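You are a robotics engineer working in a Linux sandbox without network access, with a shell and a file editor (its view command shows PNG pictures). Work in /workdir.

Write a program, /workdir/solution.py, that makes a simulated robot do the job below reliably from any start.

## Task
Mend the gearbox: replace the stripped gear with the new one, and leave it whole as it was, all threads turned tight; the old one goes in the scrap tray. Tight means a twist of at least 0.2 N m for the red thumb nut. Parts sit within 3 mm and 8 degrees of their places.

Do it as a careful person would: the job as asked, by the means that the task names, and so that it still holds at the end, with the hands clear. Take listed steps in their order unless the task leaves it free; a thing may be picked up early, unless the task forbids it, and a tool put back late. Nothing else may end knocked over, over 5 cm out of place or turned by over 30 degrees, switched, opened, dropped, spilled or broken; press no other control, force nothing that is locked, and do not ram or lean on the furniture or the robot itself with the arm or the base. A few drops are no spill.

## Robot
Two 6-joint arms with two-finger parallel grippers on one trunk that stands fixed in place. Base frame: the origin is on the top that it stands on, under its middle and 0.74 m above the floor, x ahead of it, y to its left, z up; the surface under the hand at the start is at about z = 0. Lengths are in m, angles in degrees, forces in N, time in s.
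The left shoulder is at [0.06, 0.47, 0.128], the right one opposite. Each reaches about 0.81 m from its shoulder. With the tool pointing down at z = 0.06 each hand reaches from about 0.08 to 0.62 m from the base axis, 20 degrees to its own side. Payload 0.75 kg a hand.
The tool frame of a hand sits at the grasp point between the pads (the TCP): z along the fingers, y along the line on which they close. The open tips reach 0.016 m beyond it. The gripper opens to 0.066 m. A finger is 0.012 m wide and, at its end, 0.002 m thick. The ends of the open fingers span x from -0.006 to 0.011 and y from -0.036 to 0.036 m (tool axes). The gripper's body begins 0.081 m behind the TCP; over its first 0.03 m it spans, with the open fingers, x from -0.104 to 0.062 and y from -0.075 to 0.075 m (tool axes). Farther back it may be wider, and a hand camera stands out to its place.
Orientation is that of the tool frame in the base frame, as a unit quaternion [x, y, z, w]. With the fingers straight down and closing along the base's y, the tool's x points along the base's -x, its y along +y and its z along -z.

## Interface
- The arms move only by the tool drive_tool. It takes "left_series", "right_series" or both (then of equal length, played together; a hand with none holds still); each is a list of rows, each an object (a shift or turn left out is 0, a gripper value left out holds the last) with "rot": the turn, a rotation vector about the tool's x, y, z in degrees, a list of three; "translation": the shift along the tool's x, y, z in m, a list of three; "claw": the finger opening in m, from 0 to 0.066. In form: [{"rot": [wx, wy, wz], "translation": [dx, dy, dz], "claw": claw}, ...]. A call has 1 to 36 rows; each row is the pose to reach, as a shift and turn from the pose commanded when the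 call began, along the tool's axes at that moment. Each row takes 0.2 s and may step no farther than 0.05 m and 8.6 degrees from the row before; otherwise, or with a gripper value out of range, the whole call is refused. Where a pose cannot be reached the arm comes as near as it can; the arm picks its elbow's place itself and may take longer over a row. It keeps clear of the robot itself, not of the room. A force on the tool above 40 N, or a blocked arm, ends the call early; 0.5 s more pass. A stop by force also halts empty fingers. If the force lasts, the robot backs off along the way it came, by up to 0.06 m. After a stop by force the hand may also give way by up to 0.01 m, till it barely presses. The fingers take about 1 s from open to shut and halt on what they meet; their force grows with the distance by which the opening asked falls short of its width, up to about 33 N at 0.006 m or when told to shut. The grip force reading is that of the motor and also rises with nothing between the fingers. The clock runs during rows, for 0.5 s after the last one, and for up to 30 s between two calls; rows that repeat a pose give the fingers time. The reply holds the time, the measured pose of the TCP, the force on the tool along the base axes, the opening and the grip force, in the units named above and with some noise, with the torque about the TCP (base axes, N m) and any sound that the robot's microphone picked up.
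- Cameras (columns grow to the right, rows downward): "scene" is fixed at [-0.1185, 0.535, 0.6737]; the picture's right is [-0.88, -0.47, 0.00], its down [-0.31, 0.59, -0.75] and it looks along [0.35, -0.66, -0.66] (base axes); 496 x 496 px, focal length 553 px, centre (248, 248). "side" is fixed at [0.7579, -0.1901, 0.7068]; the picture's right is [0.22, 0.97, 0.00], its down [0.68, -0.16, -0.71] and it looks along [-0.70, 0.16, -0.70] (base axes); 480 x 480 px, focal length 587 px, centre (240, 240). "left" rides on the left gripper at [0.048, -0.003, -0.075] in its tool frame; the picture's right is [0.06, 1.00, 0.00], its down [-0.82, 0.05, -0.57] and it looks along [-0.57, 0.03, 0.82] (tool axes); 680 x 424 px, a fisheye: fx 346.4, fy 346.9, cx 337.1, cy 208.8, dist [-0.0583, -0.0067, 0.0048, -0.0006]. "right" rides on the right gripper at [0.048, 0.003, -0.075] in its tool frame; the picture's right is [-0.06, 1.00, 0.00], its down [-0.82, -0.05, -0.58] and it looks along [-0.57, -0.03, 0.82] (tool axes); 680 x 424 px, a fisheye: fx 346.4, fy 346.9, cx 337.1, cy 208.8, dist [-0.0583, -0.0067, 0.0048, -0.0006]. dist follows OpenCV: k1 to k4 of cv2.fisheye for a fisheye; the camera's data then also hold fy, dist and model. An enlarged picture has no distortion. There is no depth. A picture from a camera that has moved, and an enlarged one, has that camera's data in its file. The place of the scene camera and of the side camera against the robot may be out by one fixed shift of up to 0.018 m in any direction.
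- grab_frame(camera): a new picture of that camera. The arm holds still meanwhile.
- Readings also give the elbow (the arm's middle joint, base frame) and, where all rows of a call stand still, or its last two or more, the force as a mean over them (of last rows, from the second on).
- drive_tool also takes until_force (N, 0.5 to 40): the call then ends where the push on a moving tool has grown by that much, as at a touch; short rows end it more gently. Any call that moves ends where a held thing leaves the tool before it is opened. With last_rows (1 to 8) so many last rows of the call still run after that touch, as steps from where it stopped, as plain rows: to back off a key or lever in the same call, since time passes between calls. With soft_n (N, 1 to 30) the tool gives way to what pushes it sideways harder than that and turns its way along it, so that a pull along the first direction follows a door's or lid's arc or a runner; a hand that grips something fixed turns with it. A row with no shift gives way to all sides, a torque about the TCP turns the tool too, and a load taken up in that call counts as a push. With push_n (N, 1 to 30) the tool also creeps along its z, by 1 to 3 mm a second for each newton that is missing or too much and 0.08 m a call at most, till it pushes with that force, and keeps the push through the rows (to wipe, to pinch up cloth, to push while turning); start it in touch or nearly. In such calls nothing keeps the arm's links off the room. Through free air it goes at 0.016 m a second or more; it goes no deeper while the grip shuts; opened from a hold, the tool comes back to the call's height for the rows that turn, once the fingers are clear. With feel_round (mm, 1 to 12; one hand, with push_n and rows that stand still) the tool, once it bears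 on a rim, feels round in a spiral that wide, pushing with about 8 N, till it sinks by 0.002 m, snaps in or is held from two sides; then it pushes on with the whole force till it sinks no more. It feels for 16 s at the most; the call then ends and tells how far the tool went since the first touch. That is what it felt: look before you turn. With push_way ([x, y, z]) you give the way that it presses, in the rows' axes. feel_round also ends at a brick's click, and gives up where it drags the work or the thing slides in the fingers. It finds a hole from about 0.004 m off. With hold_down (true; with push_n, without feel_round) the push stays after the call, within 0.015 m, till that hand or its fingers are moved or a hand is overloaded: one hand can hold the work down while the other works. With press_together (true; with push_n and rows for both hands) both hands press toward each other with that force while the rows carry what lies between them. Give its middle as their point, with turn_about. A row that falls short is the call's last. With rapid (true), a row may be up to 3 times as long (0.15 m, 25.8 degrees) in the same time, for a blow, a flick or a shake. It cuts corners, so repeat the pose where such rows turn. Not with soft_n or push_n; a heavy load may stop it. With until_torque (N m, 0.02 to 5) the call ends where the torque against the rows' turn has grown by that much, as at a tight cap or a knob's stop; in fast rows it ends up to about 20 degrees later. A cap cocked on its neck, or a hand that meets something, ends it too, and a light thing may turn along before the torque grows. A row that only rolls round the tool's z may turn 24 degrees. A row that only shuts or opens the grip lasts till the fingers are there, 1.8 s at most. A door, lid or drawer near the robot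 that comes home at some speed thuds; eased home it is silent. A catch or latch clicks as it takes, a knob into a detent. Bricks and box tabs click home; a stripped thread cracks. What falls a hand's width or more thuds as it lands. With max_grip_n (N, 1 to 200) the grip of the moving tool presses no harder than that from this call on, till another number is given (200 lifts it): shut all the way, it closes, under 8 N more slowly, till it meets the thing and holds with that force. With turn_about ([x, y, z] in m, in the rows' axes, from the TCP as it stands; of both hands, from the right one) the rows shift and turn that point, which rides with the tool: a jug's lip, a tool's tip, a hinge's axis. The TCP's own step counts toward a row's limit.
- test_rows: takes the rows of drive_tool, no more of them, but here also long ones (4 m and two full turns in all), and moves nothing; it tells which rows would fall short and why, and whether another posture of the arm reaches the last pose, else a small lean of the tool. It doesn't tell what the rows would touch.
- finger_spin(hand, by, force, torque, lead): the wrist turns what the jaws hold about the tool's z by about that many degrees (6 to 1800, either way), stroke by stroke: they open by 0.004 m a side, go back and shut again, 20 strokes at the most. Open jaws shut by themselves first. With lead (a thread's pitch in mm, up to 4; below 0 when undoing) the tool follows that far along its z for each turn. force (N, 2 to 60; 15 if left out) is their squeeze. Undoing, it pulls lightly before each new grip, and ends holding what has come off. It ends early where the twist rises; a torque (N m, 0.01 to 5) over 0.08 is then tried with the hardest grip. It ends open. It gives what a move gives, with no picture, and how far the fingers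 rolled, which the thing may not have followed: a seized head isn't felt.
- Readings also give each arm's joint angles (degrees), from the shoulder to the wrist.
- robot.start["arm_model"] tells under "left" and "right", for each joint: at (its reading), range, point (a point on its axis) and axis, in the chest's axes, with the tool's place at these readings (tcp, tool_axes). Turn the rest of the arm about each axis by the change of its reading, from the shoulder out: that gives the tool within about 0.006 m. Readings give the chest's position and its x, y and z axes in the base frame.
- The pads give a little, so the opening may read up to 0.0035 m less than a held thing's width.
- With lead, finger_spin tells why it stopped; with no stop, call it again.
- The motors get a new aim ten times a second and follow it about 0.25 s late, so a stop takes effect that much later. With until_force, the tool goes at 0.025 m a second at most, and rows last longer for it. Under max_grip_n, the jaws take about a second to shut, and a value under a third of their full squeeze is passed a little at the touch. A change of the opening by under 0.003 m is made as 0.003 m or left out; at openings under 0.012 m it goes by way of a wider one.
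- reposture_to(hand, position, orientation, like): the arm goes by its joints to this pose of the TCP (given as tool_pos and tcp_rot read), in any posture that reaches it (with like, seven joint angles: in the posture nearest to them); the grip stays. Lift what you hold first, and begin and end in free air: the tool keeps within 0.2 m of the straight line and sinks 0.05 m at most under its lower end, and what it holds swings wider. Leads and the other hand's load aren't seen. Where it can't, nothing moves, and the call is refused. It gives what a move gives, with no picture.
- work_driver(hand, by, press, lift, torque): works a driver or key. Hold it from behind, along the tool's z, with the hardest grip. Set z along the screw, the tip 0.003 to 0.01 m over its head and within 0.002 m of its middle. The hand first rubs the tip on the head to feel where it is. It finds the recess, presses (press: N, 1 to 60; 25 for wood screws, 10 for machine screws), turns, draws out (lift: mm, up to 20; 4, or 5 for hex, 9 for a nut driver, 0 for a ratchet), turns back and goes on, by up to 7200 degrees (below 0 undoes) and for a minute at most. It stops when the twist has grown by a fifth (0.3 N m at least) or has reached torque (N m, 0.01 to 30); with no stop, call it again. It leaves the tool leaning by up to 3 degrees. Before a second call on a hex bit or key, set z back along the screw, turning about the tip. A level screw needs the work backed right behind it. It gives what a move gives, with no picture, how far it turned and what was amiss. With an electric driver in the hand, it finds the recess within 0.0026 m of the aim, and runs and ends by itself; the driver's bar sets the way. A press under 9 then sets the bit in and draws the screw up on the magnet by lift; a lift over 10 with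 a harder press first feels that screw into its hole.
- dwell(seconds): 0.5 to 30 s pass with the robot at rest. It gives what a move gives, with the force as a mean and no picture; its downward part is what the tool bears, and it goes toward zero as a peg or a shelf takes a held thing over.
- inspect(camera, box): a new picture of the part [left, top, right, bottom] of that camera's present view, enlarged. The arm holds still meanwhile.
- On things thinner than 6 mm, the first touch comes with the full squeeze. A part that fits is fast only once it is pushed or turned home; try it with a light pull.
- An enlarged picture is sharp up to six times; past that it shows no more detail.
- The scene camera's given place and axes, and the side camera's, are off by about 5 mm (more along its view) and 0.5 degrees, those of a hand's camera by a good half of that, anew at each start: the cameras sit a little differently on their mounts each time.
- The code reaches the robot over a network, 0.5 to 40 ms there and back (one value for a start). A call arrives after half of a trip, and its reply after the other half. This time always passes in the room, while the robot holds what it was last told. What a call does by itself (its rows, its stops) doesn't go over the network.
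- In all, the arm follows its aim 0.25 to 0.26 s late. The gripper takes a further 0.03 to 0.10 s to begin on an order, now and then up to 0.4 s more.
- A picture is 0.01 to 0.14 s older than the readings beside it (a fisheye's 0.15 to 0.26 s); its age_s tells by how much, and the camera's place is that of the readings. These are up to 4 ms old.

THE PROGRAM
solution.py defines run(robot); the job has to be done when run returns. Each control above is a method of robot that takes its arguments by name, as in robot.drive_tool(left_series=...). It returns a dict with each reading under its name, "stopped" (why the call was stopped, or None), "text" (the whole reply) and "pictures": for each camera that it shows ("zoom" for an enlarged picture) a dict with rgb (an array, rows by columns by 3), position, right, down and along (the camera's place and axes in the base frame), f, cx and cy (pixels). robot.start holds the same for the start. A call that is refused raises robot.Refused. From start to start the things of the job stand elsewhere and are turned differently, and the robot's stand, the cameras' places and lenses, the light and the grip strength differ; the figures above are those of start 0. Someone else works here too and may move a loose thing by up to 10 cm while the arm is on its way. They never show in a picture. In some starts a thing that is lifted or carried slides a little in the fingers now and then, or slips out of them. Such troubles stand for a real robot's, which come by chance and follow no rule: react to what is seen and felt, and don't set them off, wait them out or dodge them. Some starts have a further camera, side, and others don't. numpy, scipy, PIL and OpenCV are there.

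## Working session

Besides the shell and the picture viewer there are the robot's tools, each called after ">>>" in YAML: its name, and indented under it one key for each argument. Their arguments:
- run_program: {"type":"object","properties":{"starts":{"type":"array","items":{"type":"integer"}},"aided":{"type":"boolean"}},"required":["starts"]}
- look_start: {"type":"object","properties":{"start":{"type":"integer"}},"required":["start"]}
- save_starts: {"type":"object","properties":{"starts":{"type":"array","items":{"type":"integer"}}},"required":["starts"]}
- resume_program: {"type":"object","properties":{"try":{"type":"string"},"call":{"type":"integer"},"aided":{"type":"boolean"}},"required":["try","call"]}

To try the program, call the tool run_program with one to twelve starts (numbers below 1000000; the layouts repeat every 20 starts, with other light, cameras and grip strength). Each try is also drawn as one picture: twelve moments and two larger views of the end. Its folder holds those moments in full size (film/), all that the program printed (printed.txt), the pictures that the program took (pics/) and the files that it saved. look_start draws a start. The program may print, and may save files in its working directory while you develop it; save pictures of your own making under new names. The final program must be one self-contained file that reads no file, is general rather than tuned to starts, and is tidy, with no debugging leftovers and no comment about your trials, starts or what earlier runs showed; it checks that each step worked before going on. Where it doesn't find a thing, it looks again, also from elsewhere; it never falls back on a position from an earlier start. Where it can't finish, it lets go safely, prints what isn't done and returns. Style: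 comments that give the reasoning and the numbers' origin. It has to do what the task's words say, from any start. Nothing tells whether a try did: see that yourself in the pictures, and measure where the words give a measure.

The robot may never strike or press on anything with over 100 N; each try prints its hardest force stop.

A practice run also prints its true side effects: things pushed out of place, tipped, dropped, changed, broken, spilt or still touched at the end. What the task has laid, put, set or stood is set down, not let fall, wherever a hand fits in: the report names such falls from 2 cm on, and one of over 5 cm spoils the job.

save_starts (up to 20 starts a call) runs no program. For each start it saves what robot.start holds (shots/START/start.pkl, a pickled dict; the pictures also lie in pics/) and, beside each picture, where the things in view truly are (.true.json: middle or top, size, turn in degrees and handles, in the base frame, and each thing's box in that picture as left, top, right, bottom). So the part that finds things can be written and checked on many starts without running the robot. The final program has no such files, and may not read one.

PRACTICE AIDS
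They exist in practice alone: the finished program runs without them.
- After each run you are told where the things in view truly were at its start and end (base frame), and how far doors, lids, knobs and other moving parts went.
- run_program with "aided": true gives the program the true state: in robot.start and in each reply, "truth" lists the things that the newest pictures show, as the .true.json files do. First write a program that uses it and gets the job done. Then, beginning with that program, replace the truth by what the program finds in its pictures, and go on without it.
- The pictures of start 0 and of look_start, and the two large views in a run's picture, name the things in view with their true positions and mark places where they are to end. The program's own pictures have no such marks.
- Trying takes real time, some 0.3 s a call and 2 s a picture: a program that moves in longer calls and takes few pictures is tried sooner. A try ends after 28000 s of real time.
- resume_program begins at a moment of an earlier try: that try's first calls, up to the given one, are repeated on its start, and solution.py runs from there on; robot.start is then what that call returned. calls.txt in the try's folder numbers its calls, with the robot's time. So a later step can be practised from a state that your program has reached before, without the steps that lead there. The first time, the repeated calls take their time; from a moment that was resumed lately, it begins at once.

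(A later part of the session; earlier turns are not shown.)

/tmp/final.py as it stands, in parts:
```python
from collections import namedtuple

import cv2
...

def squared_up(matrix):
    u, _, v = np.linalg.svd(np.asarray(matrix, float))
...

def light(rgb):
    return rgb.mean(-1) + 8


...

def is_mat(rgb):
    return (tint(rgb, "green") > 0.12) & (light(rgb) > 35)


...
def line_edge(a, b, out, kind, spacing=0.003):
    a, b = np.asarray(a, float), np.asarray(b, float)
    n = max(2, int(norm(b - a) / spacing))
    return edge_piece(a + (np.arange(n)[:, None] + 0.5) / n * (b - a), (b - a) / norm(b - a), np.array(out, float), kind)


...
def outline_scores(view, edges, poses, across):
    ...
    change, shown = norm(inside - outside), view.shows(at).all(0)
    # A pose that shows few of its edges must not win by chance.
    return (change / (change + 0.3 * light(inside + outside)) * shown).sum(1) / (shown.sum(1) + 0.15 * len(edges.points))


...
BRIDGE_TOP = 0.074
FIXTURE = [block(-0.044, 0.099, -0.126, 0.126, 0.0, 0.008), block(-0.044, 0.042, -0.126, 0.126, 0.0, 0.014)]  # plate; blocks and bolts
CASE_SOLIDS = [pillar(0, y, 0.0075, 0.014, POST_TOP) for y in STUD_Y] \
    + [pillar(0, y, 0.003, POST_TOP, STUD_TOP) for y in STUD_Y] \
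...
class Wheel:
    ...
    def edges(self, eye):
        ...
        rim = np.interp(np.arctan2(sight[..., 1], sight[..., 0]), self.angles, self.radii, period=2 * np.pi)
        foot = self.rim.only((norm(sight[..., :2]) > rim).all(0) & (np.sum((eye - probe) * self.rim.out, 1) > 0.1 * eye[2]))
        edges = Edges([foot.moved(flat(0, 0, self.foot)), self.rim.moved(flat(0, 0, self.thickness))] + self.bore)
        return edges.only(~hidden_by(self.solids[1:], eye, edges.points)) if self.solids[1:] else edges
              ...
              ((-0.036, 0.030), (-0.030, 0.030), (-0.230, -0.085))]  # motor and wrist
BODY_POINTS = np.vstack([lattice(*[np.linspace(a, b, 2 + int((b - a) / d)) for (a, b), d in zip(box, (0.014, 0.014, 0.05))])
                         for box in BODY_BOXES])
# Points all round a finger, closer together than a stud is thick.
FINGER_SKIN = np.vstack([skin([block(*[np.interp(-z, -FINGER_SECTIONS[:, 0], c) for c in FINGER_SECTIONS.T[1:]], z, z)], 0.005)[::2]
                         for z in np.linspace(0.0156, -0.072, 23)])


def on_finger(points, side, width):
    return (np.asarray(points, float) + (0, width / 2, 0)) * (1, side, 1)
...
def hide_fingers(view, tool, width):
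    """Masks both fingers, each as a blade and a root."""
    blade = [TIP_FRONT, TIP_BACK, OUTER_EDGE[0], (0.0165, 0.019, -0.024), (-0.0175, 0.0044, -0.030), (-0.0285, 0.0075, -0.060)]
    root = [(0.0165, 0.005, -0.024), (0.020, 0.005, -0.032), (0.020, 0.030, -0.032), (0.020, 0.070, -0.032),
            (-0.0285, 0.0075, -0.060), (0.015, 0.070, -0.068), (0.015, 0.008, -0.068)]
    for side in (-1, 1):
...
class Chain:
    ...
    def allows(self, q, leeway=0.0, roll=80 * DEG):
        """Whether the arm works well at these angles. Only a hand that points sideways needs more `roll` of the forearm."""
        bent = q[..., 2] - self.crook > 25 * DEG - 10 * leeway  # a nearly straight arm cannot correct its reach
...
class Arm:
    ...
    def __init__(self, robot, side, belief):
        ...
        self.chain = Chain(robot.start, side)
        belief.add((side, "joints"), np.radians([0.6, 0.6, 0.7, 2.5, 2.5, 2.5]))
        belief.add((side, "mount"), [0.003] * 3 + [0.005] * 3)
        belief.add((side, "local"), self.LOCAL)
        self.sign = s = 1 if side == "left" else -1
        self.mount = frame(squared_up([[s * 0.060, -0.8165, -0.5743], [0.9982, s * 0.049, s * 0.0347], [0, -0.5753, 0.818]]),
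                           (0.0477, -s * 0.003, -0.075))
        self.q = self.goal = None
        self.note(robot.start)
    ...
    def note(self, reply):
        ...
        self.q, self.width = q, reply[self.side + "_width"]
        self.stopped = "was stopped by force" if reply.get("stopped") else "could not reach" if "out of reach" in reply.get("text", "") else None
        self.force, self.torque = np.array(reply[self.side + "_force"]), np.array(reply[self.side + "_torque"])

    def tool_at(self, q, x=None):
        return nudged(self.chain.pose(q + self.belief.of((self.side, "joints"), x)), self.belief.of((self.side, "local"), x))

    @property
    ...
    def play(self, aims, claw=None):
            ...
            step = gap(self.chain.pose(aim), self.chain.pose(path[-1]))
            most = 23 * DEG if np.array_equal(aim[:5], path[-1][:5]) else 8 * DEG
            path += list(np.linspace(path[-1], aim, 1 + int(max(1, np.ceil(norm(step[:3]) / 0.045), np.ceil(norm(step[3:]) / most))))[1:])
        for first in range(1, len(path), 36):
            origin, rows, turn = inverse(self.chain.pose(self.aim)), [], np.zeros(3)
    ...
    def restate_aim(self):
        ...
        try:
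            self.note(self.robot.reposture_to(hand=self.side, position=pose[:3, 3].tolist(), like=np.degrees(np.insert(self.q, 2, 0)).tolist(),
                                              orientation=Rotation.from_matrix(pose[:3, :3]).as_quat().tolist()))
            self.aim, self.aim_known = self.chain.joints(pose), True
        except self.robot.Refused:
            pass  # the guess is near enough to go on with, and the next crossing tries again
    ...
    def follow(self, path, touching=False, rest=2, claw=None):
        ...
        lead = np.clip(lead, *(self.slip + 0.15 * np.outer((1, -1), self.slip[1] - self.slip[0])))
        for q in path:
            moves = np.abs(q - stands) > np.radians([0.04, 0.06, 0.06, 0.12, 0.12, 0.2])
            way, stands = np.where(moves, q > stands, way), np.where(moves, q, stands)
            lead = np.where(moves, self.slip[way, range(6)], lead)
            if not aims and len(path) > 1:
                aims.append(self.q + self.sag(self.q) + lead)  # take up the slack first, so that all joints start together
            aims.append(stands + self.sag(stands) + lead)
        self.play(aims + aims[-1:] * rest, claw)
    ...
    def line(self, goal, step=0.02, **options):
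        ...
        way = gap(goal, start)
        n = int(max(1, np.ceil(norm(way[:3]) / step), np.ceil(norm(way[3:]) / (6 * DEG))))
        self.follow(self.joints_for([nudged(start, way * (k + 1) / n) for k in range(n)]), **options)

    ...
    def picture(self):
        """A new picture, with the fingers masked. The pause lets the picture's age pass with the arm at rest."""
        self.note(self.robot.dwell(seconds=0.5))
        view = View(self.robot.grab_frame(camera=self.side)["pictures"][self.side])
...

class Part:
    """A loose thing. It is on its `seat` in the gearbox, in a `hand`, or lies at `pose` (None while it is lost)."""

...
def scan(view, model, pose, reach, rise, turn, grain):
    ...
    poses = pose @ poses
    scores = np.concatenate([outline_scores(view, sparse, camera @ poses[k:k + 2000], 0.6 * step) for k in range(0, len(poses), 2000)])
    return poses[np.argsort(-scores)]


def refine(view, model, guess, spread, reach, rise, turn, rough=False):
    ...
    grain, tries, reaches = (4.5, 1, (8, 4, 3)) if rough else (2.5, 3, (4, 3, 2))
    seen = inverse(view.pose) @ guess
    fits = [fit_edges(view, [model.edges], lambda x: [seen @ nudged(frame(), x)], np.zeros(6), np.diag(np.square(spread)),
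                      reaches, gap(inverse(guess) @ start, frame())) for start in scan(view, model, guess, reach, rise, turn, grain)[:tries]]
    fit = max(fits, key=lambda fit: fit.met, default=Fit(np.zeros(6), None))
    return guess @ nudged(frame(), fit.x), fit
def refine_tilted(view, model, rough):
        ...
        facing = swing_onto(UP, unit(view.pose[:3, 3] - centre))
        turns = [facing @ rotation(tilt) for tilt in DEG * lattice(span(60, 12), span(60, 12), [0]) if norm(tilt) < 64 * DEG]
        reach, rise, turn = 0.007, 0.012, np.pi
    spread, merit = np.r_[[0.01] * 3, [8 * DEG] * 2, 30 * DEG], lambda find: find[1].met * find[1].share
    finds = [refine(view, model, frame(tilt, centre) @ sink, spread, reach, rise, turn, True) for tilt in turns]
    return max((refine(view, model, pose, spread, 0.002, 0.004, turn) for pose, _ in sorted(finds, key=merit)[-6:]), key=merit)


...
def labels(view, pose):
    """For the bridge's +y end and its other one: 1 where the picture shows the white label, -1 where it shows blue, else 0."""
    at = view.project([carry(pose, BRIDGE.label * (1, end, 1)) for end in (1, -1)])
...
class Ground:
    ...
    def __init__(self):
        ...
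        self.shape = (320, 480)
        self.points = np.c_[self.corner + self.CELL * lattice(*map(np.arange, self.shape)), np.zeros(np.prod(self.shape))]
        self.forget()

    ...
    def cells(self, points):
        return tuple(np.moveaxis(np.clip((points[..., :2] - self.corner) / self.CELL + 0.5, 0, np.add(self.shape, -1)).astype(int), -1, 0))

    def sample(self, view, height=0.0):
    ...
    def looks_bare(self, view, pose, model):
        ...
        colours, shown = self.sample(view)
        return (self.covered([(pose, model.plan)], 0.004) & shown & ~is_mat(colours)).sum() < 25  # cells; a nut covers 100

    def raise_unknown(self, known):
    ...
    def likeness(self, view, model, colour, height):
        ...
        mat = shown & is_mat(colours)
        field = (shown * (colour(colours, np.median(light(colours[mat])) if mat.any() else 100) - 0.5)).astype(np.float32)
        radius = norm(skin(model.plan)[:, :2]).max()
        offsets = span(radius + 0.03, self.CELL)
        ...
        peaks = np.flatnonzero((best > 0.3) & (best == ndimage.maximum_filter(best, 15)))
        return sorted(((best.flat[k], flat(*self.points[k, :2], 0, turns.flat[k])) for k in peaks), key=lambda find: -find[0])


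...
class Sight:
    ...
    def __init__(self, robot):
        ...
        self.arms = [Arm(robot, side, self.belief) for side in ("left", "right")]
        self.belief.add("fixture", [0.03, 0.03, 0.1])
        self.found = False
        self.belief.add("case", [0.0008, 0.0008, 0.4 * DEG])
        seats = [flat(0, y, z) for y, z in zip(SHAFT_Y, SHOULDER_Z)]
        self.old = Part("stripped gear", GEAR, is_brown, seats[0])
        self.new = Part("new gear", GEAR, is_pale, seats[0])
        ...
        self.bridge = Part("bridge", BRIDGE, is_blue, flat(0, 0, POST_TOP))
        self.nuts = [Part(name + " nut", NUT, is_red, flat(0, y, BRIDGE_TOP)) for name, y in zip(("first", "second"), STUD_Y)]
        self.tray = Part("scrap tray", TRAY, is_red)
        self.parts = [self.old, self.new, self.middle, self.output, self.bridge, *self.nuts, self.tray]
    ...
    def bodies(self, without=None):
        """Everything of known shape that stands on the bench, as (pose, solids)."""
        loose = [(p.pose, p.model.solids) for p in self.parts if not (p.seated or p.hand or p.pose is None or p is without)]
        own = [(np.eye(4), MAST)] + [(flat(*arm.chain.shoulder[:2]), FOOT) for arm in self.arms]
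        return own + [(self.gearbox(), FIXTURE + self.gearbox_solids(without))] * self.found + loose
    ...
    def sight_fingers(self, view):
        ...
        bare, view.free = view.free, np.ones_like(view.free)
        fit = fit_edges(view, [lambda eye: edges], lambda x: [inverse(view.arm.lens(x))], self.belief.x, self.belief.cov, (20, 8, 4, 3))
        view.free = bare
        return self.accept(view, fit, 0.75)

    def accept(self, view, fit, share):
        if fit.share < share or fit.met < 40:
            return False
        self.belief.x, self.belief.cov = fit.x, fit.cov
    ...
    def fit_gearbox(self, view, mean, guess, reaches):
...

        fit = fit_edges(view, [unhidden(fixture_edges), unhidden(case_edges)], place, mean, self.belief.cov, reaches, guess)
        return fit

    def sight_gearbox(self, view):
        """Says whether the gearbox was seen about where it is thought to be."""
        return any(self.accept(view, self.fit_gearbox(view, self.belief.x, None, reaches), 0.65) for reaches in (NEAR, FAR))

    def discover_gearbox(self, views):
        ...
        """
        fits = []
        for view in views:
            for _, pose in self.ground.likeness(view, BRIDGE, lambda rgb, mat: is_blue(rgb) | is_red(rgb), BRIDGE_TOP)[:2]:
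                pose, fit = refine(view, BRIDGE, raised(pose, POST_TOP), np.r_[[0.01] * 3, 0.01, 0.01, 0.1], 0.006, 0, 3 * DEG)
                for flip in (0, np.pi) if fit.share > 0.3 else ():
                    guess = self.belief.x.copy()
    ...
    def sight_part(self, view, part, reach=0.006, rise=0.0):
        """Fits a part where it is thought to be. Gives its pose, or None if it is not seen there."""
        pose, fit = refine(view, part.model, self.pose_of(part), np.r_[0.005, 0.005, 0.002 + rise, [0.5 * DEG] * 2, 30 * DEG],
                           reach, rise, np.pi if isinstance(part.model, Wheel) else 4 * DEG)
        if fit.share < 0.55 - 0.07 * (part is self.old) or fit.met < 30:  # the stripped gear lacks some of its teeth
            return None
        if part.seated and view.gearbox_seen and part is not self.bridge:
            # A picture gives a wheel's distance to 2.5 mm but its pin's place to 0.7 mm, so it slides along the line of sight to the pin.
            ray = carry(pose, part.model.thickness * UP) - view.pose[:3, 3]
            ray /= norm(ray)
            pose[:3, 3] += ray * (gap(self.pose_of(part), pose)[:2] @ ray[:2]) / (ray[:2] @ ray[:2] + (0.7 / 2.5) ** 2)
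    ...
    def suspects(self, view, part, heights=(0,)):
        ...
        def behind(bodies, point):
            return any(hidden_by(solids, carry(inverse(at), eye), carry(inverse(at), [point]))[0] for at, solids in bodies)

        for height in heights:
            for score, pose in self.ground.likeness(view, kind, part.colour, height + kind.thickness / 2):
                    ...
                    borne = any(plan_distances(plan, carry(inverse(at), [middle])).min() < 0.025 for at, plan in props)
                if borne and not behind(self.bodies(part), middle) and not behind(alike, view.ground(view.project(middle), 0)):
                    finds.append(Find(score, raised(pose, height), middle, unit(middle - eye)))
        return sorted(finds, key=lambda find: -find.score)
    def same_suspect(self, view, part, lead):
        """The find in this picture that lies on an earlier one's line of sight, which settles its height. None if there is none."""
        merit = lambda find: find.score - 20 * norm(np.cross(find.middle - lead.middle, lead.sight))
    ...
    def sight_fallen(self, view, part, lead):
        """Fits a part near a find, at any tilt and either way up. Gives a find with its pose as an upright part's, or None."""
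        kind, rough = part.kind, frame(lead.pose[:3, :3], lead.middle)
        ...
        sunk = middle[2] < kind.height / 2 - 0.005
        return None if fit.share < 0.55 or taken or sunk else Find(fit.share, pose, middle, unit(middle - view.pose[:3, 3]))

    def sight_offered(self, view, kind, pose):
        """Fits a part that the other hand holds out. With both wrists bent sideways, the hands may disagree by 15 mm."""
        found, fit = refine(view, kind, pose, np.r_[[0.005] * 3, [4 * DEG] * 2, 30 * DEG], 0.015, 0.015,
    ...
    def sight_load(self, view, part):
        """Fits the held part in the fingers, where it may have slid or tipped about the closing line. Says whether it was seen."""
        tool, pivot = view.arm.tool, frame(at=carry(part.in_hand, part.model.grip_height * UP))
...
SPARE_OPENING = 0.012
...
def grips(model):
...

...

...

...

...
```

```bash
cd /workdir/dev; cp -r src /tmp/src_043; cat > /tmp/e.py <<'EOF'
import sys; sys.path.insert(0,'/workdir/dev')
from ed import edit
edit('src/20_view.py',
("""    n = max(2, int(norm(b - a) / spacing))
    return edge_piece(a + (np.arange(n)[:, None] + 0.5) / n * (b - a), (b - a) / norm(b - a), np.array(out, float), kind)
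""","""    n = max(2, int(norm(b - a) / spacing))
    return edge_piece(a + (np.arange(n)[:, None] + 0.5) / n * (b - a), unit(b - a), np.array(out, float), kind)
"""),
("""    # A pose that shows few of its edges must not win by chance.
    return (change / (change + 0.3 * light(inside + outside)) * shown).sum(1) / (shown.sum(1) + 0.15 * len(edges.points))
""","""    plainness = change / (change + 0.3 * light(inside + outside))
    # A pose that shows few of its edges must not win by chance.
    return (plainness * shown).sum(1) / (shown.sum(1) + 0.15 * len(edges.points))
"""))
edit('src/30_models.py',
("""FIXTURE = [block(-0.044, 0.099, -0.126, 0.126, 0.0, 0.008), block(-0.044, 0.042, -0.126, 0.126, 0.0, 0.014)]  # plate; blocks and bolts
""","""FIXTURE = [block(-0.044, 0.099, -0.126, 0.126, 0.0, 0.008),  # plate
           block(-0.044, 0.042, -0.126, 0.126, 0.0, 0.014)]  # blocks and bolts
"""),
("""        foot = self.rim.only((norm(sight[..., :2]) > rim).all(0) & (np.sum((eye - probe) * self.rim.out, 1) > 0.1 * eye[2]))
""","""        facing = np.sum((eye - probe) * self.rim.out, 1) > 0.1 * eye[2]
        foot = self.rim.only((norm(sight[..., :2]) > rim).all(0) & facing)
"""),
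("""BODY_POINTS = np.vstack([lattice(*[np.linspace(a, b, 2 + int((b - a) / d)) for (a, b), d in zip(box, (0.014, 0.014, 0.05))])
                         for box in BODY_BOXES])
# Points all round a finger, closer together than a stud is thick.
FINGER_SKIN = np.vstack([skin([block(*[np.interp(-z, -FINGER_SECTIONS[:, 0], c) for c in FINGER_SECTIONS.T[1:]], z, z)], 0.005)[::2]
                         for z in np.linspace(0.0156, -0.072, 23)])


""","""

def box_points(box):
    return lattice(*[np.linspace(a, b, 2 + int((b - a) / d)) for (a, b), d in zip(box, (0.014, 0.014, 0.05))])


def finger_points(z):
    \"\"\"Points all round a finger's section, closer together than a stud is thick.\"\"\"
    sides = [np.interp(-z, -FINGER_SECTIONS[:, 0], column) for column in FINGER_SECTIONS.T[1:]]
    return skin([block(*sides, z, z)], 0.005)[::2]


BODY_POINTS = np.vstack([box_points(box) for box in BODY_BOXES])
FINGER_SKIN = np.vstack([finger_points(z) for z in np.linspace(0.0156, -0.072, 23)])


"""),
("""OUTER_EDGE[0], (0.0165, 0.019, -0.024), (-0.0175, 0.0044, -0.030), (-0.0285, 0.0075, -0.060)]
""","""OUTER_EDGE[0], (0.0165, 0.019, -0.024), (-0.0175, 0.0044, -0.030),
             (-0.0285, 0.0075, -0.060)]
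"""))
edit('src/50_arm.py',
("""LOG = []  # DEV
def about""","""LOG = []  # DEV
def about"""),
("""Whether the arm works well at these angles. Only a hand that points sideways needs more `roll` of the forearm.""",
 """Whether the arm works well at these angles. Only a hand that points sideways needs more forearm `roll`."""),
("""        self.mount = frame(squared_up([[s * 0.060, -0.8165, -0.5743], [0.9982, s * 0.049, s * 0.0347], [0, -0.5753, 0.818]]),
                           (0.0477, -s * 0.003, -0.075))
""","""        # The camera's place on the hand, from the robot's data; the two hands mirror each other.
        axes = [[s * 0.060, -0.8165, -0.5743], [0.9982, s * 0.049, s * 0.0347], [0, -0.5753, 0.818]]
        self.mount = frame(squared_up(axes), (0.0477, -s * 0.003, -0.075))
"""),
("""        self.stopped = "was stopped by force" if reply.get("stopped") else "could not reach" if "out of reach" in reply.get("text", "") else None
""","""        short = "out of reach" in reply.get("text", "")
        self.stopped = "was stopped by force" if reply.get("stopped") else "could not reach" if short else None
"""),
("""        return nudged(self.chain.pose(q + self.belief.of((self.side, "joints"), x)), self.belief.of((self.side, "local"), x))
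""","""        offsets, local = (self.belief.of((self.side, name), x) for name in ("joints", "local"))
        return nudged(self.chain.pose(q + offsets), local)
"""),
("""            most = 23 * DEG if np.array_equal(aim[:5], path[-1][:5]) else 8 * DEG
            path += list(np.linspace(path[-1], aim, 1 + int(max(1, np.ceil(norm(step[:3]) / 0.045), np.ceil(norm(step[3:]) / most))))[1:])
""","""            # A row may take 0.05 m and 8.6 degrees, or 24 degrees if it only rolls.
            turn = 23 * DEG if np.array_equal(aim[:5], path[-1][:5]) else 8 * DEG
            path += list(np.linspace(path[-1], aim, 1 + pieces_of(step, 0.045, turn))[1:])
"""),
("""            self.note(self.robot.reposture_to(hand=self.side, position=pose[:3, 3].tolist(), like=np.degrees(np.insert(self.q, 2, 0)).tolist(),
                                              orientation=Rotation.from_matrix(pose[:3, :3]).as_quat().tolist()))
""","""            self.note(self.robot.reposture_to(hand=self.side, position=pose[:3, 3].tolist(),
                                              orientation=Rotation.from_matrix(pose[:3, :3]).as_quat().tolist(),
                                              like=np.degrees(np.insert(self.q, 2, 0)).tolist()))
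"""),
("""                aims.append(self.q + self.sag(self.q) + lead)  # take up the slack first, so that all joints start together
""","""                # Take up the slack first, so that all joints start together.
                aims.append(self.q + self.sag(self.q) + lead)
"""),
("""        n = int(max(1, np.ceil(norm(way[:3]) / step), np.ceil(norm(way[3:]) / (6 * DEG))))
""","""        n = pieces_of(way, step, 6 * DEG)
"""))
edit('src/10_geometry.py',
("""def squared_up(""","""def pieces_of(step, shift, turn):
    \"\"\"Into how many pieces a step must be cut, if each may shift and turn only so far.\"\"\"
    return int(max(1, np.ceil(norm(step[:3]) / shift), np.ceil(norm(step[3:]) / turn)))


def squared_up("""))
edit('src/60_sight.py',
("""    scores = np.concatenate([outline_scores(view, sparse, camera @ poses[k:k + 2000], 0.6 * step) for k in range(0, len(poses), 2000)])
    return poses[np.argsort(-scores)]
""","""    scores = [outline_scores(view, sparse, camera @ poses[k:k + 2000], 0.6 * step) for k in range(0, len(poses), 2000)]
    return poses[np.argsort(-np.concatenate(scores))]
"""),
("""    seen = inverse(view.pose) @ guess
    fits = [fit_edges(view, [model.edges], lambda x: [seen @ nudged(frame(), x)], np.zeros(6), np.diag(np.square(spread)),
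                      reaches, gap(inverse(guess) @ start, frame())) for start in scan(view, model, guess, reach, rise, turn, grain)[:tries]]
""","""    seen, cov = inverse(view.pose) @ guess, np.diag(np.square(spread))
    fits = [fit_edges(view, [model.edges], lambda x: [seen @ nudged(frame(), x)], np.zeros(6), cov, reaches,
                      gap(inverse(guess) @ pose, frame()))
            for pose in scan(view, model, guess, reach, rise, turn, grain)[:tries]]
"""),
("""        turns = [facing @ rotation(tilt) for tilt in DEG * lattice(span(60, 12), span(60, 12), [0]) if norm(tilt) < 64 * DEG]
""","""        tilts = DEG * lattice(span(60, 12), span(60, 12), [0])
        turns = [facing @ rotation(tilt) for tilt in tilts if norm(tilt) < 64 * DEG]
"""),
("""    return max((refine(view, model, pose, spread, 0.002, 0.004, turn) for pose, _ in sorted(finds, key=merit)[-6:]), key=merit)
""","""    best = sorted(finds, key=merit)[-6:]
    return max((refine(view, model, pose, spread, 0.002, 0.004, turn) for pose, _ in best), key=merit)
"""),
("""For the bridge's +y end and its other one: 1 where the picture shows the white label, -1 where it shows blue, else 0.""",
 """For the bridge's +y end and its other one: 1 if the picture shows the white label there, -1 if blue, else 0."""),
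("""        self.points = np.c_[self.corner + self.CELL * lattice(*map(np.arange, self.shape)), np.zeros(np.prod(self.shape))]
""","""        self.points = np.r_[self.corner, 0] + self.CELL * lattice(*map(np.arange, self.shape), [0])
"""),
("""        return tuple(np.moveaxis(np.clip((points[..., :2] - self.corner) / self.CELL + 0.5, 0, np.add(self.shape, -1)).astype(int), -1, 0))
""","""        index = np.clip((points[..., :2] - self.corner) / self.CELL + 0.5, 0, np.add(self.shape, -1)).astype(int)
        return index[..., 0], index[..., 1]
"""),
("""        return (self.covered([(pose, model.plan)], 0.004) & shown & ~is_mat(colours)).sum() < 25  # cells; a nut covers 100
""","""        taken = self.covered([(pose, model.plan)], 0.004) & shown & ~is_mat(colours)
        return taken.sum() < 25  # cells; a nut covers 100
"""),
("""        field = (shown * (colour(colours, np.median(light(colours[mat])) if mat.any() else 100) - 0.5)).astype(np.float32)
""","""        mat_light = np.median(light(colours[mat])) if mat.any() else 100
        field = (shown * (colour(colours, mat_light) - 0.5)).astype(np.float32)
"""),
("""        return sorted(((best.flat[k], flat(*self.points[k, :2], 0, turns.flat[k])) for k in peaks), key=lambda find: -find[0])
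""","""        finds = [(best.flat[k], flat(*self.points[k, :2], 0, turns.flat[k])) for k in peaks]
        return sorted(finds, key=lambda find: -find[0])
"""),
("""        self.nuts = [Part(name + " nut", NUT, is_red, flat(0, y, BRIDGE_TOP)) for name, y in zip(("first", "second"), STUD_Y)]
""","""        self.nuts = [Part(name, NUT, is_red, flat(0, y, BRIDGE_TOP))
                     for name, y in zip(("first nut", "second nut"), STUD_Y)]
"""),
("""        loose = [(p.pose, p.model.solids) for p in self.parts if not (p.seated or p.hand or p.pose is None or p is without)]
""","""        loose = [(p.pose, p.model.solids) for p in self.others(without) if not (p.seated or p.hand)]
"""),
("""        fit = fit_edges(view, [lambda eye: edges], lambda x: [inverse(view.arm.lens(x))], self.belief.x, self.belief.cov, (20, 8, 4, 3))
""","""        fit = fit_edges(view, [lambda eye: edges], lambda x: [inverse(view.arm.lens(x))],
                        self.belief.x, self.belief.cov, (20, 8, 4, 3))
"""),
("""        fit = fit_edges(view, [unhidden(fixture_edges), unhidden(case_edges)], place, mean, self.belief.cov, reaches, guess)
""","""        models = [unhidden(fixture_edges), unhidden(case_edges)]
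        fit = fit_edges(view, models, place, mean, self.belief.cov, reaches, guess)
"""),
("""        return any(self.accept(view, self.fit_gearbox(view, self.belief.x, None, reaches), 0.65) for reaches in (NEAR, FAR))
""","""        fits = (self.fit_gearbox(view, self.belief.x, None, reaches) for reaches in (NEAR, FAR))
        return any(self.accept(view, fit, 0.65) for fit in fits)
"""),
("""        fits = []
        for view in views:
            for _, pose in self.ground.likeness(view, BRIDGE, lambda rgb, mat: is_blue(rgb) | is_red(rgb), BRIDGE_TOP)[:2]:
                pose, fit = refine(view, BRIDGE, raised(pose, POST_TOP), np.r_[[0.01] * 3, 0.01, 0.01, 0.1], 0.006, 0, 3 * DEG)
""","""        fits, spread = [], [0.01] * 5 + [0.1]
        for view in views:
            for _, pose in self.ground.likeness(view, BRIDGE, is_blue_or_red, BRIDGE_TOP)[:2]:
                pose, fit = refine(view, BRIDGE, raised(pose, POST_TOP), spread, 0.006, 0, 3 * DEG)
"""),
("""class Part:
""","""def is_blue_or_red(rgb, mat=None):
    return is_blue(rgb) | is_red(rgb)


class Part:
"""),
("""        pose, fit = refine(view, part.model, self.pose_of(part), np.r_[0.005, 0.005, 0.002 + rise, [0.5 * DEG] * 2, 30 * DEG],
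                           reach, rise, np.pi if isinstance(part.model, Wheel) else 4 * DEG)
""","""        spread = np.r_[0.005, 0.005, 0.002 + rise, [0.5 * DEG] * 2, 30 * DEG]
        turn = np.pi if isinstance(part.model, Wheel) else 4 * DEG
        pose, fit = refine(view, part.model, self.pose_of(part), spread, reach, rise, turn)
"""),
("""            # A picture gives a wheel's distance to 2.5 mm but its pin's place to 0.7 mm, so it slides along the line of sight to the pin.
""","""            # A picture gives a wheel's distance to 2.5 mm but its pin's place to
            # 0.7 mm, so the wheel slides along the line of sight to the pin.
"""),
("""            return any(hidden_by(solids, carry(inverse(at), eye), carry(inverse(at), [point]))[0] for at, solids in bodies)
""","""            return any(hidden_by(solids, carry(inverse(at), eye), carry(inverse(at), [point]))[0]
                       for at, solids in bodies)
"""),
("""                if borne and not behind(self.bodies(part), middle) and not behind(alike, view.ground(view.project(middle), 0)):
""","""                beyond = view.ground(view.project(middle), 0)
                if borne and not behind(self.bodies(part), middle) and not behind(alike, beyond):
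"""),
("""The find in this picture that lies on an earlier one's line of sight, which settles its height. None if there is none.""",
 """The find in this picture, if any, that lies on an earlier one's line of sight. That settles its height."""),
("""Fits a part near a find, at any tilt and either way up. Gives a find with its pose as an upright part's, or None.""",
 """Fits a part near a find, at any tilt and either way up. Gives a find, posed as an upright part, or None."""),
("""        return None if fit.share < 0.55 or taken or sunk else Find(fit.share, pose, middle, unit(middle - view.pose[:3, 3]))
""","""        if fit.share < 0.55 or taken or sunk:
            return None
        return Find(fit.share, pose, middle, unit(middle - view.pose[:3, 3]))
"""),
("""Fits a part that the other hand holds out. With both wrists bent sideways, the hands may disagree by 15 mm.""",
 """Fits a part that the other hand holds out. With their wrists bent sideways, the hands may differ by 15 mm."""),
("""Fits the held part in the fingers, where it may have slid or tipped about the closing line. Says whether it was seen.""",
 """Fits the held part, which may have slid or tipped about the closing line. Says whether it was seen."""),
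("""        # A white gear over the white case shows little of its rim. That will do to confirm its pose, but not to change it.
""","""        # A white gear over the white case shows little of its rim: enough to confirm its pose, but not to change it.
"""))
edit('src/70_plan.py',
("""Points on the hand in the tool's frame, with the fingers at each opening, and how many slacks of room each needs.""",
 """Points on the hand (tool frame) with the fingers at each opening, and how many slacks of room each needs."""),
("""Whether points keep their room from everything. Solids count from the bench up, so the way straight up is clear too.""",
 """Whether points keep their room from everything. Solids count from the bench up, so the way up is free too."""),
("""        floor = self.ground.heights[self.ground.cells(points)] + np.maximum(room - 0.005, -0.001)  # the fingers may brush the mat
""","""        # The fingers may brush the mat.
        floor = self.ground.heights[self.ground.cells(points)] + np.maximum(room - 0.005, -0.001)
"""),
("""        alike = [(norm(tools[..., :2, 3] - bad[:2, 3]) < 0.015) & (norm(tools[..., :3, 0] - bad[:3, 0]) < 20 * DEG) for bad in self.bad_poses]
        return np.any(alike, 0)
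""","""        return np.any([(norm(tools[..., :2, 3] - bad[:2, 3]) < 0.015) & (norm(tools[..., :3, 0] - bad[:3, 0]) < 20 * DEG)
                       for bad in self.bad_poses], 0)
""".replace("return np.any([(norm(tools[..., :2, 3] - bad[:2, 3]) < 0.015) & (norm(tools[..., :3, 0] - bad[:3, 0]) < 20 * DEG)\n                       for","places, axes = tools[..., :2, 3], tools[..., :3, 0]\n        return np.any([(norm(places - bad[:2, 3]) < 0.015) & (norm(axes - bad[:3, 0]) < 20 * DEG)\n                       for")),
("""The cheapest of the part's possible poses that this arm, holding it so, can come down on. Gives (cost, site).""",
 """The cheapest of the part's sites that this arm, holding it so, can come down on. Gives (cost, site)."""),
("""        bare = ndimage.binary_closing(self.ground.ever_bare, np.ones((3, 3))) & ~self.ground.covered(self.bodies(part), 0.008)
""","""        bare = ndimage.binary_closing(self.ground.ever_bare, np.ones((3, 3)))
        bare &= ~self.ground.covered(self.bodies(part), 0.008)
"""),
("""        open_air = ndimage.distance_transform_edt(self.ground.heights == 0) * Ground.CELL
        costs += 10 * np.maximum(0.15 - open_air[self.ground.cells(sites[:, :3, 3])], 0)  # the hand's body reaches that far out
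""","""        # With a lean, the hand's body reaches 0.15 m out from the fingers.
        open_air = ndimage.distance_transform_edt(self.ground.heights == 0) * Ground.CELL
        costs += 10 * np.maximum(0.15 - open_air[self.ground.cells(sites[:, :3, 3])], 0)
"""),
("""Where the part goes, as it now lies in the fingers. That differs a little from the plan, hence one more margin.""",
 """Where the part goes. It lies a little otherwise in the fingers than planned, hence one more margin."""),
("""Where the holding hand offers an upturned part, its axis level, and the other hand's grip on it as an upright one.""",
 """Where the holding hand offers an upturned part, its axis level, and the other hand's upright grip on it."""),
("""            q = [arm.joints_for(tool) for arm, tool in zip((giver, taker, taker), tools)]
            usable = np.all([arm.chain.allows(angles, -3 * DEG, SIDEWAYS) for arm, angles in zip((giver, taker, taker), q)], 0)
""","""            q = [arm.joints_for(tool) for arm, tool in zip(arms, tools)]
            usable = np.all([arm.chain.allows(angles, -3 * DEG, SIDEWAYS) for arm, angles in zip(arms, q)], 0)
"""),
("""        points, shares = hand_points(0.066)
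        plans = []
""","""        points, shares = hand_points(0.066)
        plans, arms = [], (giver, taker, taker)
"""),
("""An arm and its poses through the longest stroke, up to half a turn counterclockwise, in which it can follow the nut.""",
 """An arm and its poses through the longest stroke on the nut, up to half a turn counterclockwise."""),
("""        level = [raised(tool, height - lowest(tool)) for tool, height in zip(map(arm.tool_at, np.linspace(*ends, len(share))), line)]
""","""        swung = map(arm.tool_at, np.linspace(*ends, len(share)))
        level = [raised(tool, height - lowest(tool)) for tool, height in zip(swung, line)]
"""),
("""            if all(arm.chain.allows(arm.joints_for(tool), 1.5 * DEG, SIDEWAYS) and self.is_clear(carry(tool, points), slack * shares, bodies)
                   for tool in across[1:-1]):
""","""            if all(arm.chain.allows(arm.joints_for(tool), 1.5 * DEG, SIDEWAYS)
                   and self.is_clear(carry(tool, points), slack * shares, bodies) for tool in across[1:-1]):
"""))
edit('src/80_job.py',
("""# The twist to reach, over the joints' friction: well above the 0.2 N m asked, and below the 0.55 at which the pads slip.
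""","""# The twist to reach, over the joints' friction: well above the 0.2 N m asked, and below the 0.55 at which pads slip.
"""),
("""        arm.follow(np.vstack([across[1:], down[1:]]), claw=None if opening is None or abs(opening - arm.width) < 0.002 else opening)
""","""        claw = None if opening is None or abs(opening - arm.width) < 0.002 else opening
        arm.follow(np.vstack([across[1:], down[1:]]), claw=claw)
"""),
("""            arm.grip(load.model.across + SPARE_OPENING)  # the fingers may have shut on its shaft, and would lift the case by that
""","""            # The fingers may have shut on the bare shaft, and would lift the case by it.
            arm.grip(load.model.across + SPARE_OPENING)
"""),
("""        self.ground.raise_unknown([(pose, TRAY.plan if solids is TRAY.solids else solids) for pose, solids in self.bodies()])
""","""        plans = [(pose, TRAY.plan if solids is TRAY.solids else solids) for pose, solids in self.bodies()]
        self.ground.raise_unknown(plans)
"""),
("""        yield from filter(None, (self.look_from(arm, pose) for arm in self.nearest_first(point) for pose in self.overlook(arm)))
""","""        for arm in self.nearest_first(point):
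            yield from filter(None, (self.look_from(arm, pose) for pose in self.overlook(arm)))
"""),
("""        if part.seat is not None and norm((self.gearbox() @ part.seat)[:2, 3] - point[:2]) < 0.08 and self.find_on_seat(part):
""","""        near_seat = part.seat is not None and norm((self.gearbox() @ part.seat)[:2, 3] - point[:2]) < 0.08
        if near_seat and self.find_on_seat(part):
"""),
("""Looks closely, from three sides, at a place where a lost part may be. Says whether it is, and notes how it lies.""",
 """Looks closely from three sides where a lost part may be. Says whether it is there, and notes how it lies."""),
("""        distance, sides = (0.22, (0, 180, 30)) if kind is BRIDGE else (0.15, (0, 120, -120))  # the bridge fits only across the picture
""","""        # The whole bridge shows only when it lies across the picture.
        distance, sides = (0.22, (0, 180, 30)) if kind is BRIDGE else (0.15, (0, 120, -120))
"""),
("""Turns the hand about the stud through these poses, holding the nut or open, and checks that it stayed on it.""",
 """Turns the hand about the stud through these poses, holding the nut or open, and checks that it stayed on."""),
("""            # An upright hand only rolls, which may go three times as fast. Open, it first makes good what the thread has dragged it.
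""","""            # An upright hand only rolls, which may go three times as fast.
            # While open, it first makes good what the thread has dragged it along.
"""),
("""            # On the bridge the twist grows by 0.011 N m a degree: 22 degrees at a time cannot overshoot, and 7.5 find the mark.
""","""            # On the bridge the twist grows by 0.011 N m a degree: steps of 22
            # degrees cannot overshoot the mark, and steps of 7.5 then find it.
"""),
("""        \"\"\"The job as (description, action, arguments). The gears overlap, so they come off from the top and go back from the bottom.\"\"\"
""","""        \"\"\"The job as (description, action, arguments).

        The gears overlap, so they come off from the top and go back from the bottom.
        \"\"\"
"""))
EOF
python3 /tmp/e.py && ./final.sh /tmp/final.py; awk 'length>120' /tmp/final.py; wc /tmp/final.py
```

```text
  2120  13490 106927 /tmp/final.py
```

```bash
cd /workdir/dev; cat > /tmp/e.py <<'EOF'
import sys; sys.path.insert(0,'/workdir/dev')
from ed import edit
edit('src/10_geometry.py',
("""from collections import namedtuple
""",'''"""Mends the gearbox: takes off the nuts, the bridge and the gears, scraps the stripped gear and builds it all up again.

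The pins leave a part well under a millimetre of play, while the arm's readings
are some millimetres and degrees out. So everything is found with the hand
cameras, by fitting the outlines of known shapes. Each picture that shows the
gearbox also calibrates the arm that took it, and a held part is seen again in
the fingers before it is placed. The program keeps its own model of the arms'
joints, so that it can plan within their limits and make up for their friction.

Every step checks its result. After a mishap (a part moved, slid or fell) the
step is taken up again from what the pictures then show.

Lengths are in metres and angles in radians. A pose is a 4 x 4 matrix, in the
base frame unless another is named.
"""
from collections import namedtuple
'''))
edit('src/20_view.py',
("""def light(rgb):
    return rgb.mean(-1) + 8
""","""# Colours are judged by ratios, since brightness and cast differ between cameras. The
# limits, here and further on, lie between the values sampled from pictures of each thing.

def light(rgb):
    return rgb.mean(-1) + 8  # the offset keeps grain in the shadows from passing for a hue
"""),
("""def is_mat(rgb):
""","""def is_mat(rgb):
    \"\"\"The green mat covers the bench, and nothing else on it is green.\"\"\"
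"""))
edit('src/50_arm.py',
("""        belief.add((side, "joints"), np.radians([0.6, 0.6, 0.7, 2.5, 2.5, 2.5]))
""","""        # The robot's data allow the hand some millimetres and 2 to 6 degrees, so most of that must lie
        # in the wrist. They allow the camera about 3 mm and 0.3 degrees on its mount.
        belief.add((side, "joints"), np.radians([0.6, 0.6, 0.7, 2.5, 2.5, 2.5]))
"""),
("""        for q in path:
            moves =""","""        for q in path:
            # A joint is left alone over a step too small for it to make.
            moves ="""),
("""        \"\"\"A new picture, with the fingers masked. The pause lets the picture's age pass with the arm at rest.\"\"\"
""","""        \"\"\"A new picture, with the fingers masked. It may be 0.26 s old, so the arm first rests for longer.\"\"\"
"""))
edit('src/60_sight.py',
("""        self.belief.add("fixture", [0.03, 0.03, 0.1])
        self.found = False
        self.belief.add("case", [0.0008, 0.0008, 0.4 * DEG])
""","""        self.found = False
        self.belief.add("fixture", [0.03, 0.03, 0.1])  # x, y and yaw; wide, so that the pictures alone decide
        self.belief.add("case", [0.0008, 0.0008, 0.4 * DEG])  # its play between the fixture's blocks
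"""),
("""    def accept(self, view, fit, share):
""","""    def accept(self, view, fit, share):
        \"\"\"Takes a fit into the belief, if it met that share of the edges in sight.\"\"\"
"""),
("""        if fit.share < 0.55 - 0.07 * (part is self.old) or fit.met < 30:  # the stripped gear lacks some of its teeth
""","""        # A right fit meets most edges, and chance up to half of them. The stripped gear lacks some of its teeth.
        if fit.share < 0.55 - 0.07 * (part is self.old) or fit.met < 30:
"""))
edit('src/70_plan.py',
("""SPARE_OPENING = 0.012
""","""SPARE_OPENING = 0.012  # 6 mm a side: more than the hand's error, and little enough to fit between the shafts
"""),
("""        ways = lattice([0], span(60, 2.5), [0])
""","""        ways = lattice([0], span(60, 2.5), [0])
    # Here and below, costs only rank the choices: 10 degrees of lean count as much as 25 mm off the middle.
"""),
("""        costs = 10 * away((self.gearbox() @ part.seat)[:3, 3]) + 100""","""        # Near is good, but 30 mm of room all round is better, on mat that the newest pictures still showed bare.
        costs = 10 * away((self.gearbox() @ part.seat)[:3, 3]) + 100"""),
("""                cost = 24 / len(run)""","""                # Long strokes save time, and an upright hand turns fastest and reads the twist best.
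                cost = 24 / len(run)"""))
edit('src/80_job.py',
("""TRIES = 8  # for each step
""","""TRIES = 8  # for each step; one fall can use up three or four of them
"""),
("""        if load and arm.width < load.model.across - 0.006:
""","""        if load and arm.width < load.model.across - 0.006:  # the pads alone give by up to 3.5 mm
"""),
("""        for lean in (-14, 5, 24):
""","""        for lean in (-14, 5, 24):  # the wrist stays put, 0.49 m up, so the hand passes over the leaflet
"""))
EOF
python3 /tmp/e.py && ./final.sh /tmp/final.py; awk 'length>120' /tmp/final.py; sed -n 1,30p /tmp/final.py; cat plan.py; cat /tmp/l
```

```text
"""Mends the gearbox: takes off the nuts, the bridge and the gears, scraps the stripped gear and builds it all up again.

The pins leave a part well under a millimetre of play, while the arm's readings
are some millimetres and degrees out. So everything is found with the hand
cameras, by fitting the outlines of known shapes. Each picture that shows the
gearbox also calibrates the arm that took it, and a held part is seen again in
the fingers before it is placed. The program keeps its own model of the arms'
joints, so that it can plan within their limits and make up for their friction.

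Every step checks its result. After a mishap (a part moved, slid or fell) the
step is taken up again from what the pictures then show.

Lengths are in metres and angles in radians. A pose is a 4 x 4 matrix, in the
base frame unless another is named.
"""
from collections import namedtuple

import cv2
import numpy as np
from scipy import ndimage
from scipy.spatial.transform import Rotation

UP = np.array([0.0, 0.0, 1.0])
DEG = np.pi / 180


class Trouble(Exception):
    """A step did not work. The caller tries again or gives the job up."""


exec(open('/workdir/dev/dbg.py').read())
def lean(t): return round(np.degrees(np.arccos(-t[2,2])))
def sim(path):
    M=ck(path); out=[]
    for a in M.arms: a.chain.high[2]=Chain.ELBOW_LIMIT; a.width=0.04
    M.ground.heights[:]=0; M.ground.raise_unknown([(pose, TRAY.plan if list(solids)==list(TRAY.solids) else solids) for pose, solids in M.bodies()])
    def move(part,goals):
        t=time.time(); plan=M.choose_grip(part,goals(part))
        if not plan: out.append(part.name+':NOGRIP'); raise Trouble('x')
        arm,tool=plan; pose=M.pose_of(part)
        if not M.way_to(arm,raised(tool,M.clear_height(part)),0.04): out.append('NOWAY1')
        arm.q=arm.joints_for(raised(tool,0.03)); part.in_hand=inverse(tool)@pose; part.hand=arm; part.seated=False
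        site=M.choose_site(part,goals(part))
        if site is None: out.append(part.name+':NOSITE'); raise Trouble('x')
        t2=site@inverse(part.in_hand)
        if not M.way_to(arm,raised(t2,0.1),None): out.append('NOWAY2')
        arm.q=arm.joints_for(raised(t2,0.03)); part.hand=None; part.seated=goals==M.seat_sites; part.pose=flat(*site[:3,3],yaw_of(site))
        out.append(f'{part.name[:3]}{arm.side[0]}{lean(tool)}'+('(%.0fs)'%(time.time()-t) if time.time()-t>2 else ''))
    try:
        for n in M.nuts:
            a,T=M.choose_strokes(n); out.append(f'S{a.side[0]}{lean(T[0])}/{(len(T)-1)*7.5:.0f}'); move(n,M.parking_sites)
        for p in (M.bridge,M.output,M.middle): move(p,M.parking_sites)
        move(M.old,M.tray_sites)
        for p in (M.new,M.middle,M.output,M.bridge,*M.nuts): move(p,M.seat_sites)
    except Trouble as t: out.append('FAIL '+str(t))
    print(path.split('/')[1],' '.join(out),flush=True)
for p in sys.argv[1:]: sim(p)
runs/030_start22/ck_01.pkl
runs/030_start23/ck_01.pkl
runs/030_start24/ck_01.pkl
runs/030_start27/ck_01.pkl
runs/030_start28/ck_01.pkl
runs/031_start21/ck_01.pkl
runs/031_start29/ck_01.pkl
runs/031_start30/ck_01.pkl
runs/031_start35/ck_01.pkl
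runs/031_start36/ck_01.pkl
runs/033_start20/ck_01.pkl
runs/033_start25/ck_01.pkl
runs/033_start26/ck_01.pkl
runs/033_start32/ck_01.pkl
runs/033_start33/ck_01.pkl
runs/033_start34/ck_01.pkl
runs/033_start37/ck_01.pkl
runs/033_start38/ck_01.pkl
runs/033_start39/ck_01.pkl
runs/033_start41/ck_01.pkl
runs/035_start42/ck_01.pkl
runs/035_start43/ck_01.pkl
runs/035_start47/ck_01.pkl
runs/035_start48/ck_01.pkl
runs/035_start51/ck_01.pkl
runs/035_start52/ck_01.pkl
runs/035_start54/ck_01.pkl
runs/035_start58/ck_01.pkl
```

```bash
cd /workdir/dev; export OMP_NUM_THREADS=1 OPENBLAS_NUM_THREADS=1; cat > /tmp/e.py <<'EOF'
import sys; sys.path.insert(0,'/workdir/dev')
from ed import edit
edit('src/10_geometry.py',
("""The pins leave a part well under a millimetre of play, while the arm's readings
are some millimetres and degrees out. So everything is found with the hand
""","""A part finds its pin from 2.5 mm off at the most, while the arm's readings are
some millimetres and degrees out. So everything is found with the two hand
"""))
EOF
python3 /tmp/e.py; cd /workdir; (head -10 /tmp/l20 | timeout 400 xargs python3 dev/plan.py > /tmp/mv1.txt 2>&1 &); tail -10 /tmp/l20 | timeout 400 xargs python3 dev/plan.py > /tmp/mv2.txt 2>&1; sleep 20; cat /tmp/mv1.txt /tmp/mv2.txt; dev/final.sh; python3 - <<'EOF'
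import ast,builtins,sys
src=open('/workdir/solution.py').read(); t=ast.parse(src)
names={n.id for n in ast.walk(t) if isinstance(n,ast.Name) and isinstance(n.ctx,ast.Load)}
attrs={n.attr for n in ast.walk(t) if isinstance(n,ast.Attribute) and isinstance(n.ctx,ast.Load)}
defs={n.name for n in ast.walk(t) if isinstance(n,(ast.FunctionDef,ast.ClassDef))}
stores={n.id for n in ast.walk(t) if isinstance(n,ast.Name) and isinstance(n.ctx,ast.Store)}
args={a.arg for n in ast.walk(t) if isinstance(n,ast.arguments) for a in n.args+n.kwonlyargs+[x for x in (n.vararg,n.kwarg) if x]}
astores={n.attr for n in ast.walk(t) if isinstance(n,ast.Attribute) and isinstance(n.ctx,ast.Store)}
print('undefined',names-defs-stores-args-set(dir(builtins)))
print('unused',(defs|stores)-names-attrs, 'attrs',astores-attrs)
EOF
```

```text
033_start20 Sl0/180 firl0 Sr0/180 secr0 brir0 outr0 midr0 strl0 newr0 midr0 outr0 brir0 firl0 secr0
033_start41 Sl0/180 firl0 Sr15/120 secr7 bril6 outl7 midl5 strl2 newl38 midl5 outl7 bril5 firl0 secr7
035_start42 Sl0/180 firl0 Sr0/180 secr0 brir0 outr0 midr0 strl0 newr0 midr0 outr0 brir0 firl0 secr0
035_start43 Sl0/180 firl0 Sr0/180 secr0 bril0 outr0 midl0 strl0 newr7 midl0 outr0 bril0 firl0 secr0
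030_start24 Sl0/180 firl0 Sr0/180 secr0 bril0 outr0 midl0 strl0 newr2 midr0 outr0 bril0 firl0 secr0
033_start25 Sl0/180 firl0 Sr0/180 secr0 brir0 outr0 midr0 strl0 newr0 midr0 outr0 brir0 firl0 secr0
033_start26 Sl0/180 firl0 Sr0/180 secr0 bril0 outr0 midl0 strl0 newr0 midl0 outr0 bril0 firl0 secr0
035_start47 Sl10/90 firl7 Sr0/180 secr0 brir10 outr2 midr7 strl25 newr20 midr7 outr2 brir10 firl7 secr0
035_start48 Sl10/105 firl7 Sr2/135 secr2 brir15 outr5 midr10 strl25 newr43 midr10 outr5 brir15 firl7 secr2
031_start29 Sr0/180 firl0 Sr0/180 secr0 brir0 outr0 midr0 strl0 newr2 midr0 outr0 brir0 firl0 secr0
031_start30 Sl0/180 firl0 Sr0/180 secr0 brir0 outr0 midr0 strl3 newr0 midr0 outr0 brir0 firl0 secr0
035_start51 Sl15/98 firl10 Sr2/135 secr2 brir15 outr5 midr10 strl20 newr20 midr10 outr5 brir15 firl10 secr2
035_start52 Sr33/90 firl22 Sr20/120 secr10 brir30 outr13 midr33 strr20 newr20 midr22 outr13 brir30 firl22 secr10
033_start33 Sl0/180 firl0 Sr0/180 secr0 brir0 outr0 midr0 strl5 newr0 midr0 outr0 brir0 firl0 secr0
035_start54 Sl10/120 firl5 Sr0/180 secr0 brir10 outr2 midr7 strl20 newr20 midr7 outr2 brir10 firl5 secr0
031_start35 Sl0/180 firl0 Sr0/180 secr0 bril0 outr0 midl0 strl0 newr15 midl0 outr0 bril0 firl0 secr0
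031_start36 Sl0/180 firl0 Sr0/180 secr0 brir0 outr0 midl0 strl0 newr7 midl0 outr0 brir0 firl0 secr0
033_start37 Sl0/180 firl0 Sr0/180 secr0 brir0 outr0 midr0 strl0 newr0 midr0 outr0 brir0 firl0 secr0
035_start58 Sl0/180 firl0 Sr0/180 secr0 brir0 outr0 midr0 strl0 newr0 midr0 outr0 brir0 firl0 secr0
033_start39 Sr0/180 firl0 Sr0/180 secr0 brir0 outr0 midr5 strl0 newr0 midr5 outr0 brir0 firl0 secr0
undefined {'ndimage', 'cv2', 'trouble', 'namedtuple', 'np', 'Rotation'}
unused {'_'} attrs set()
```

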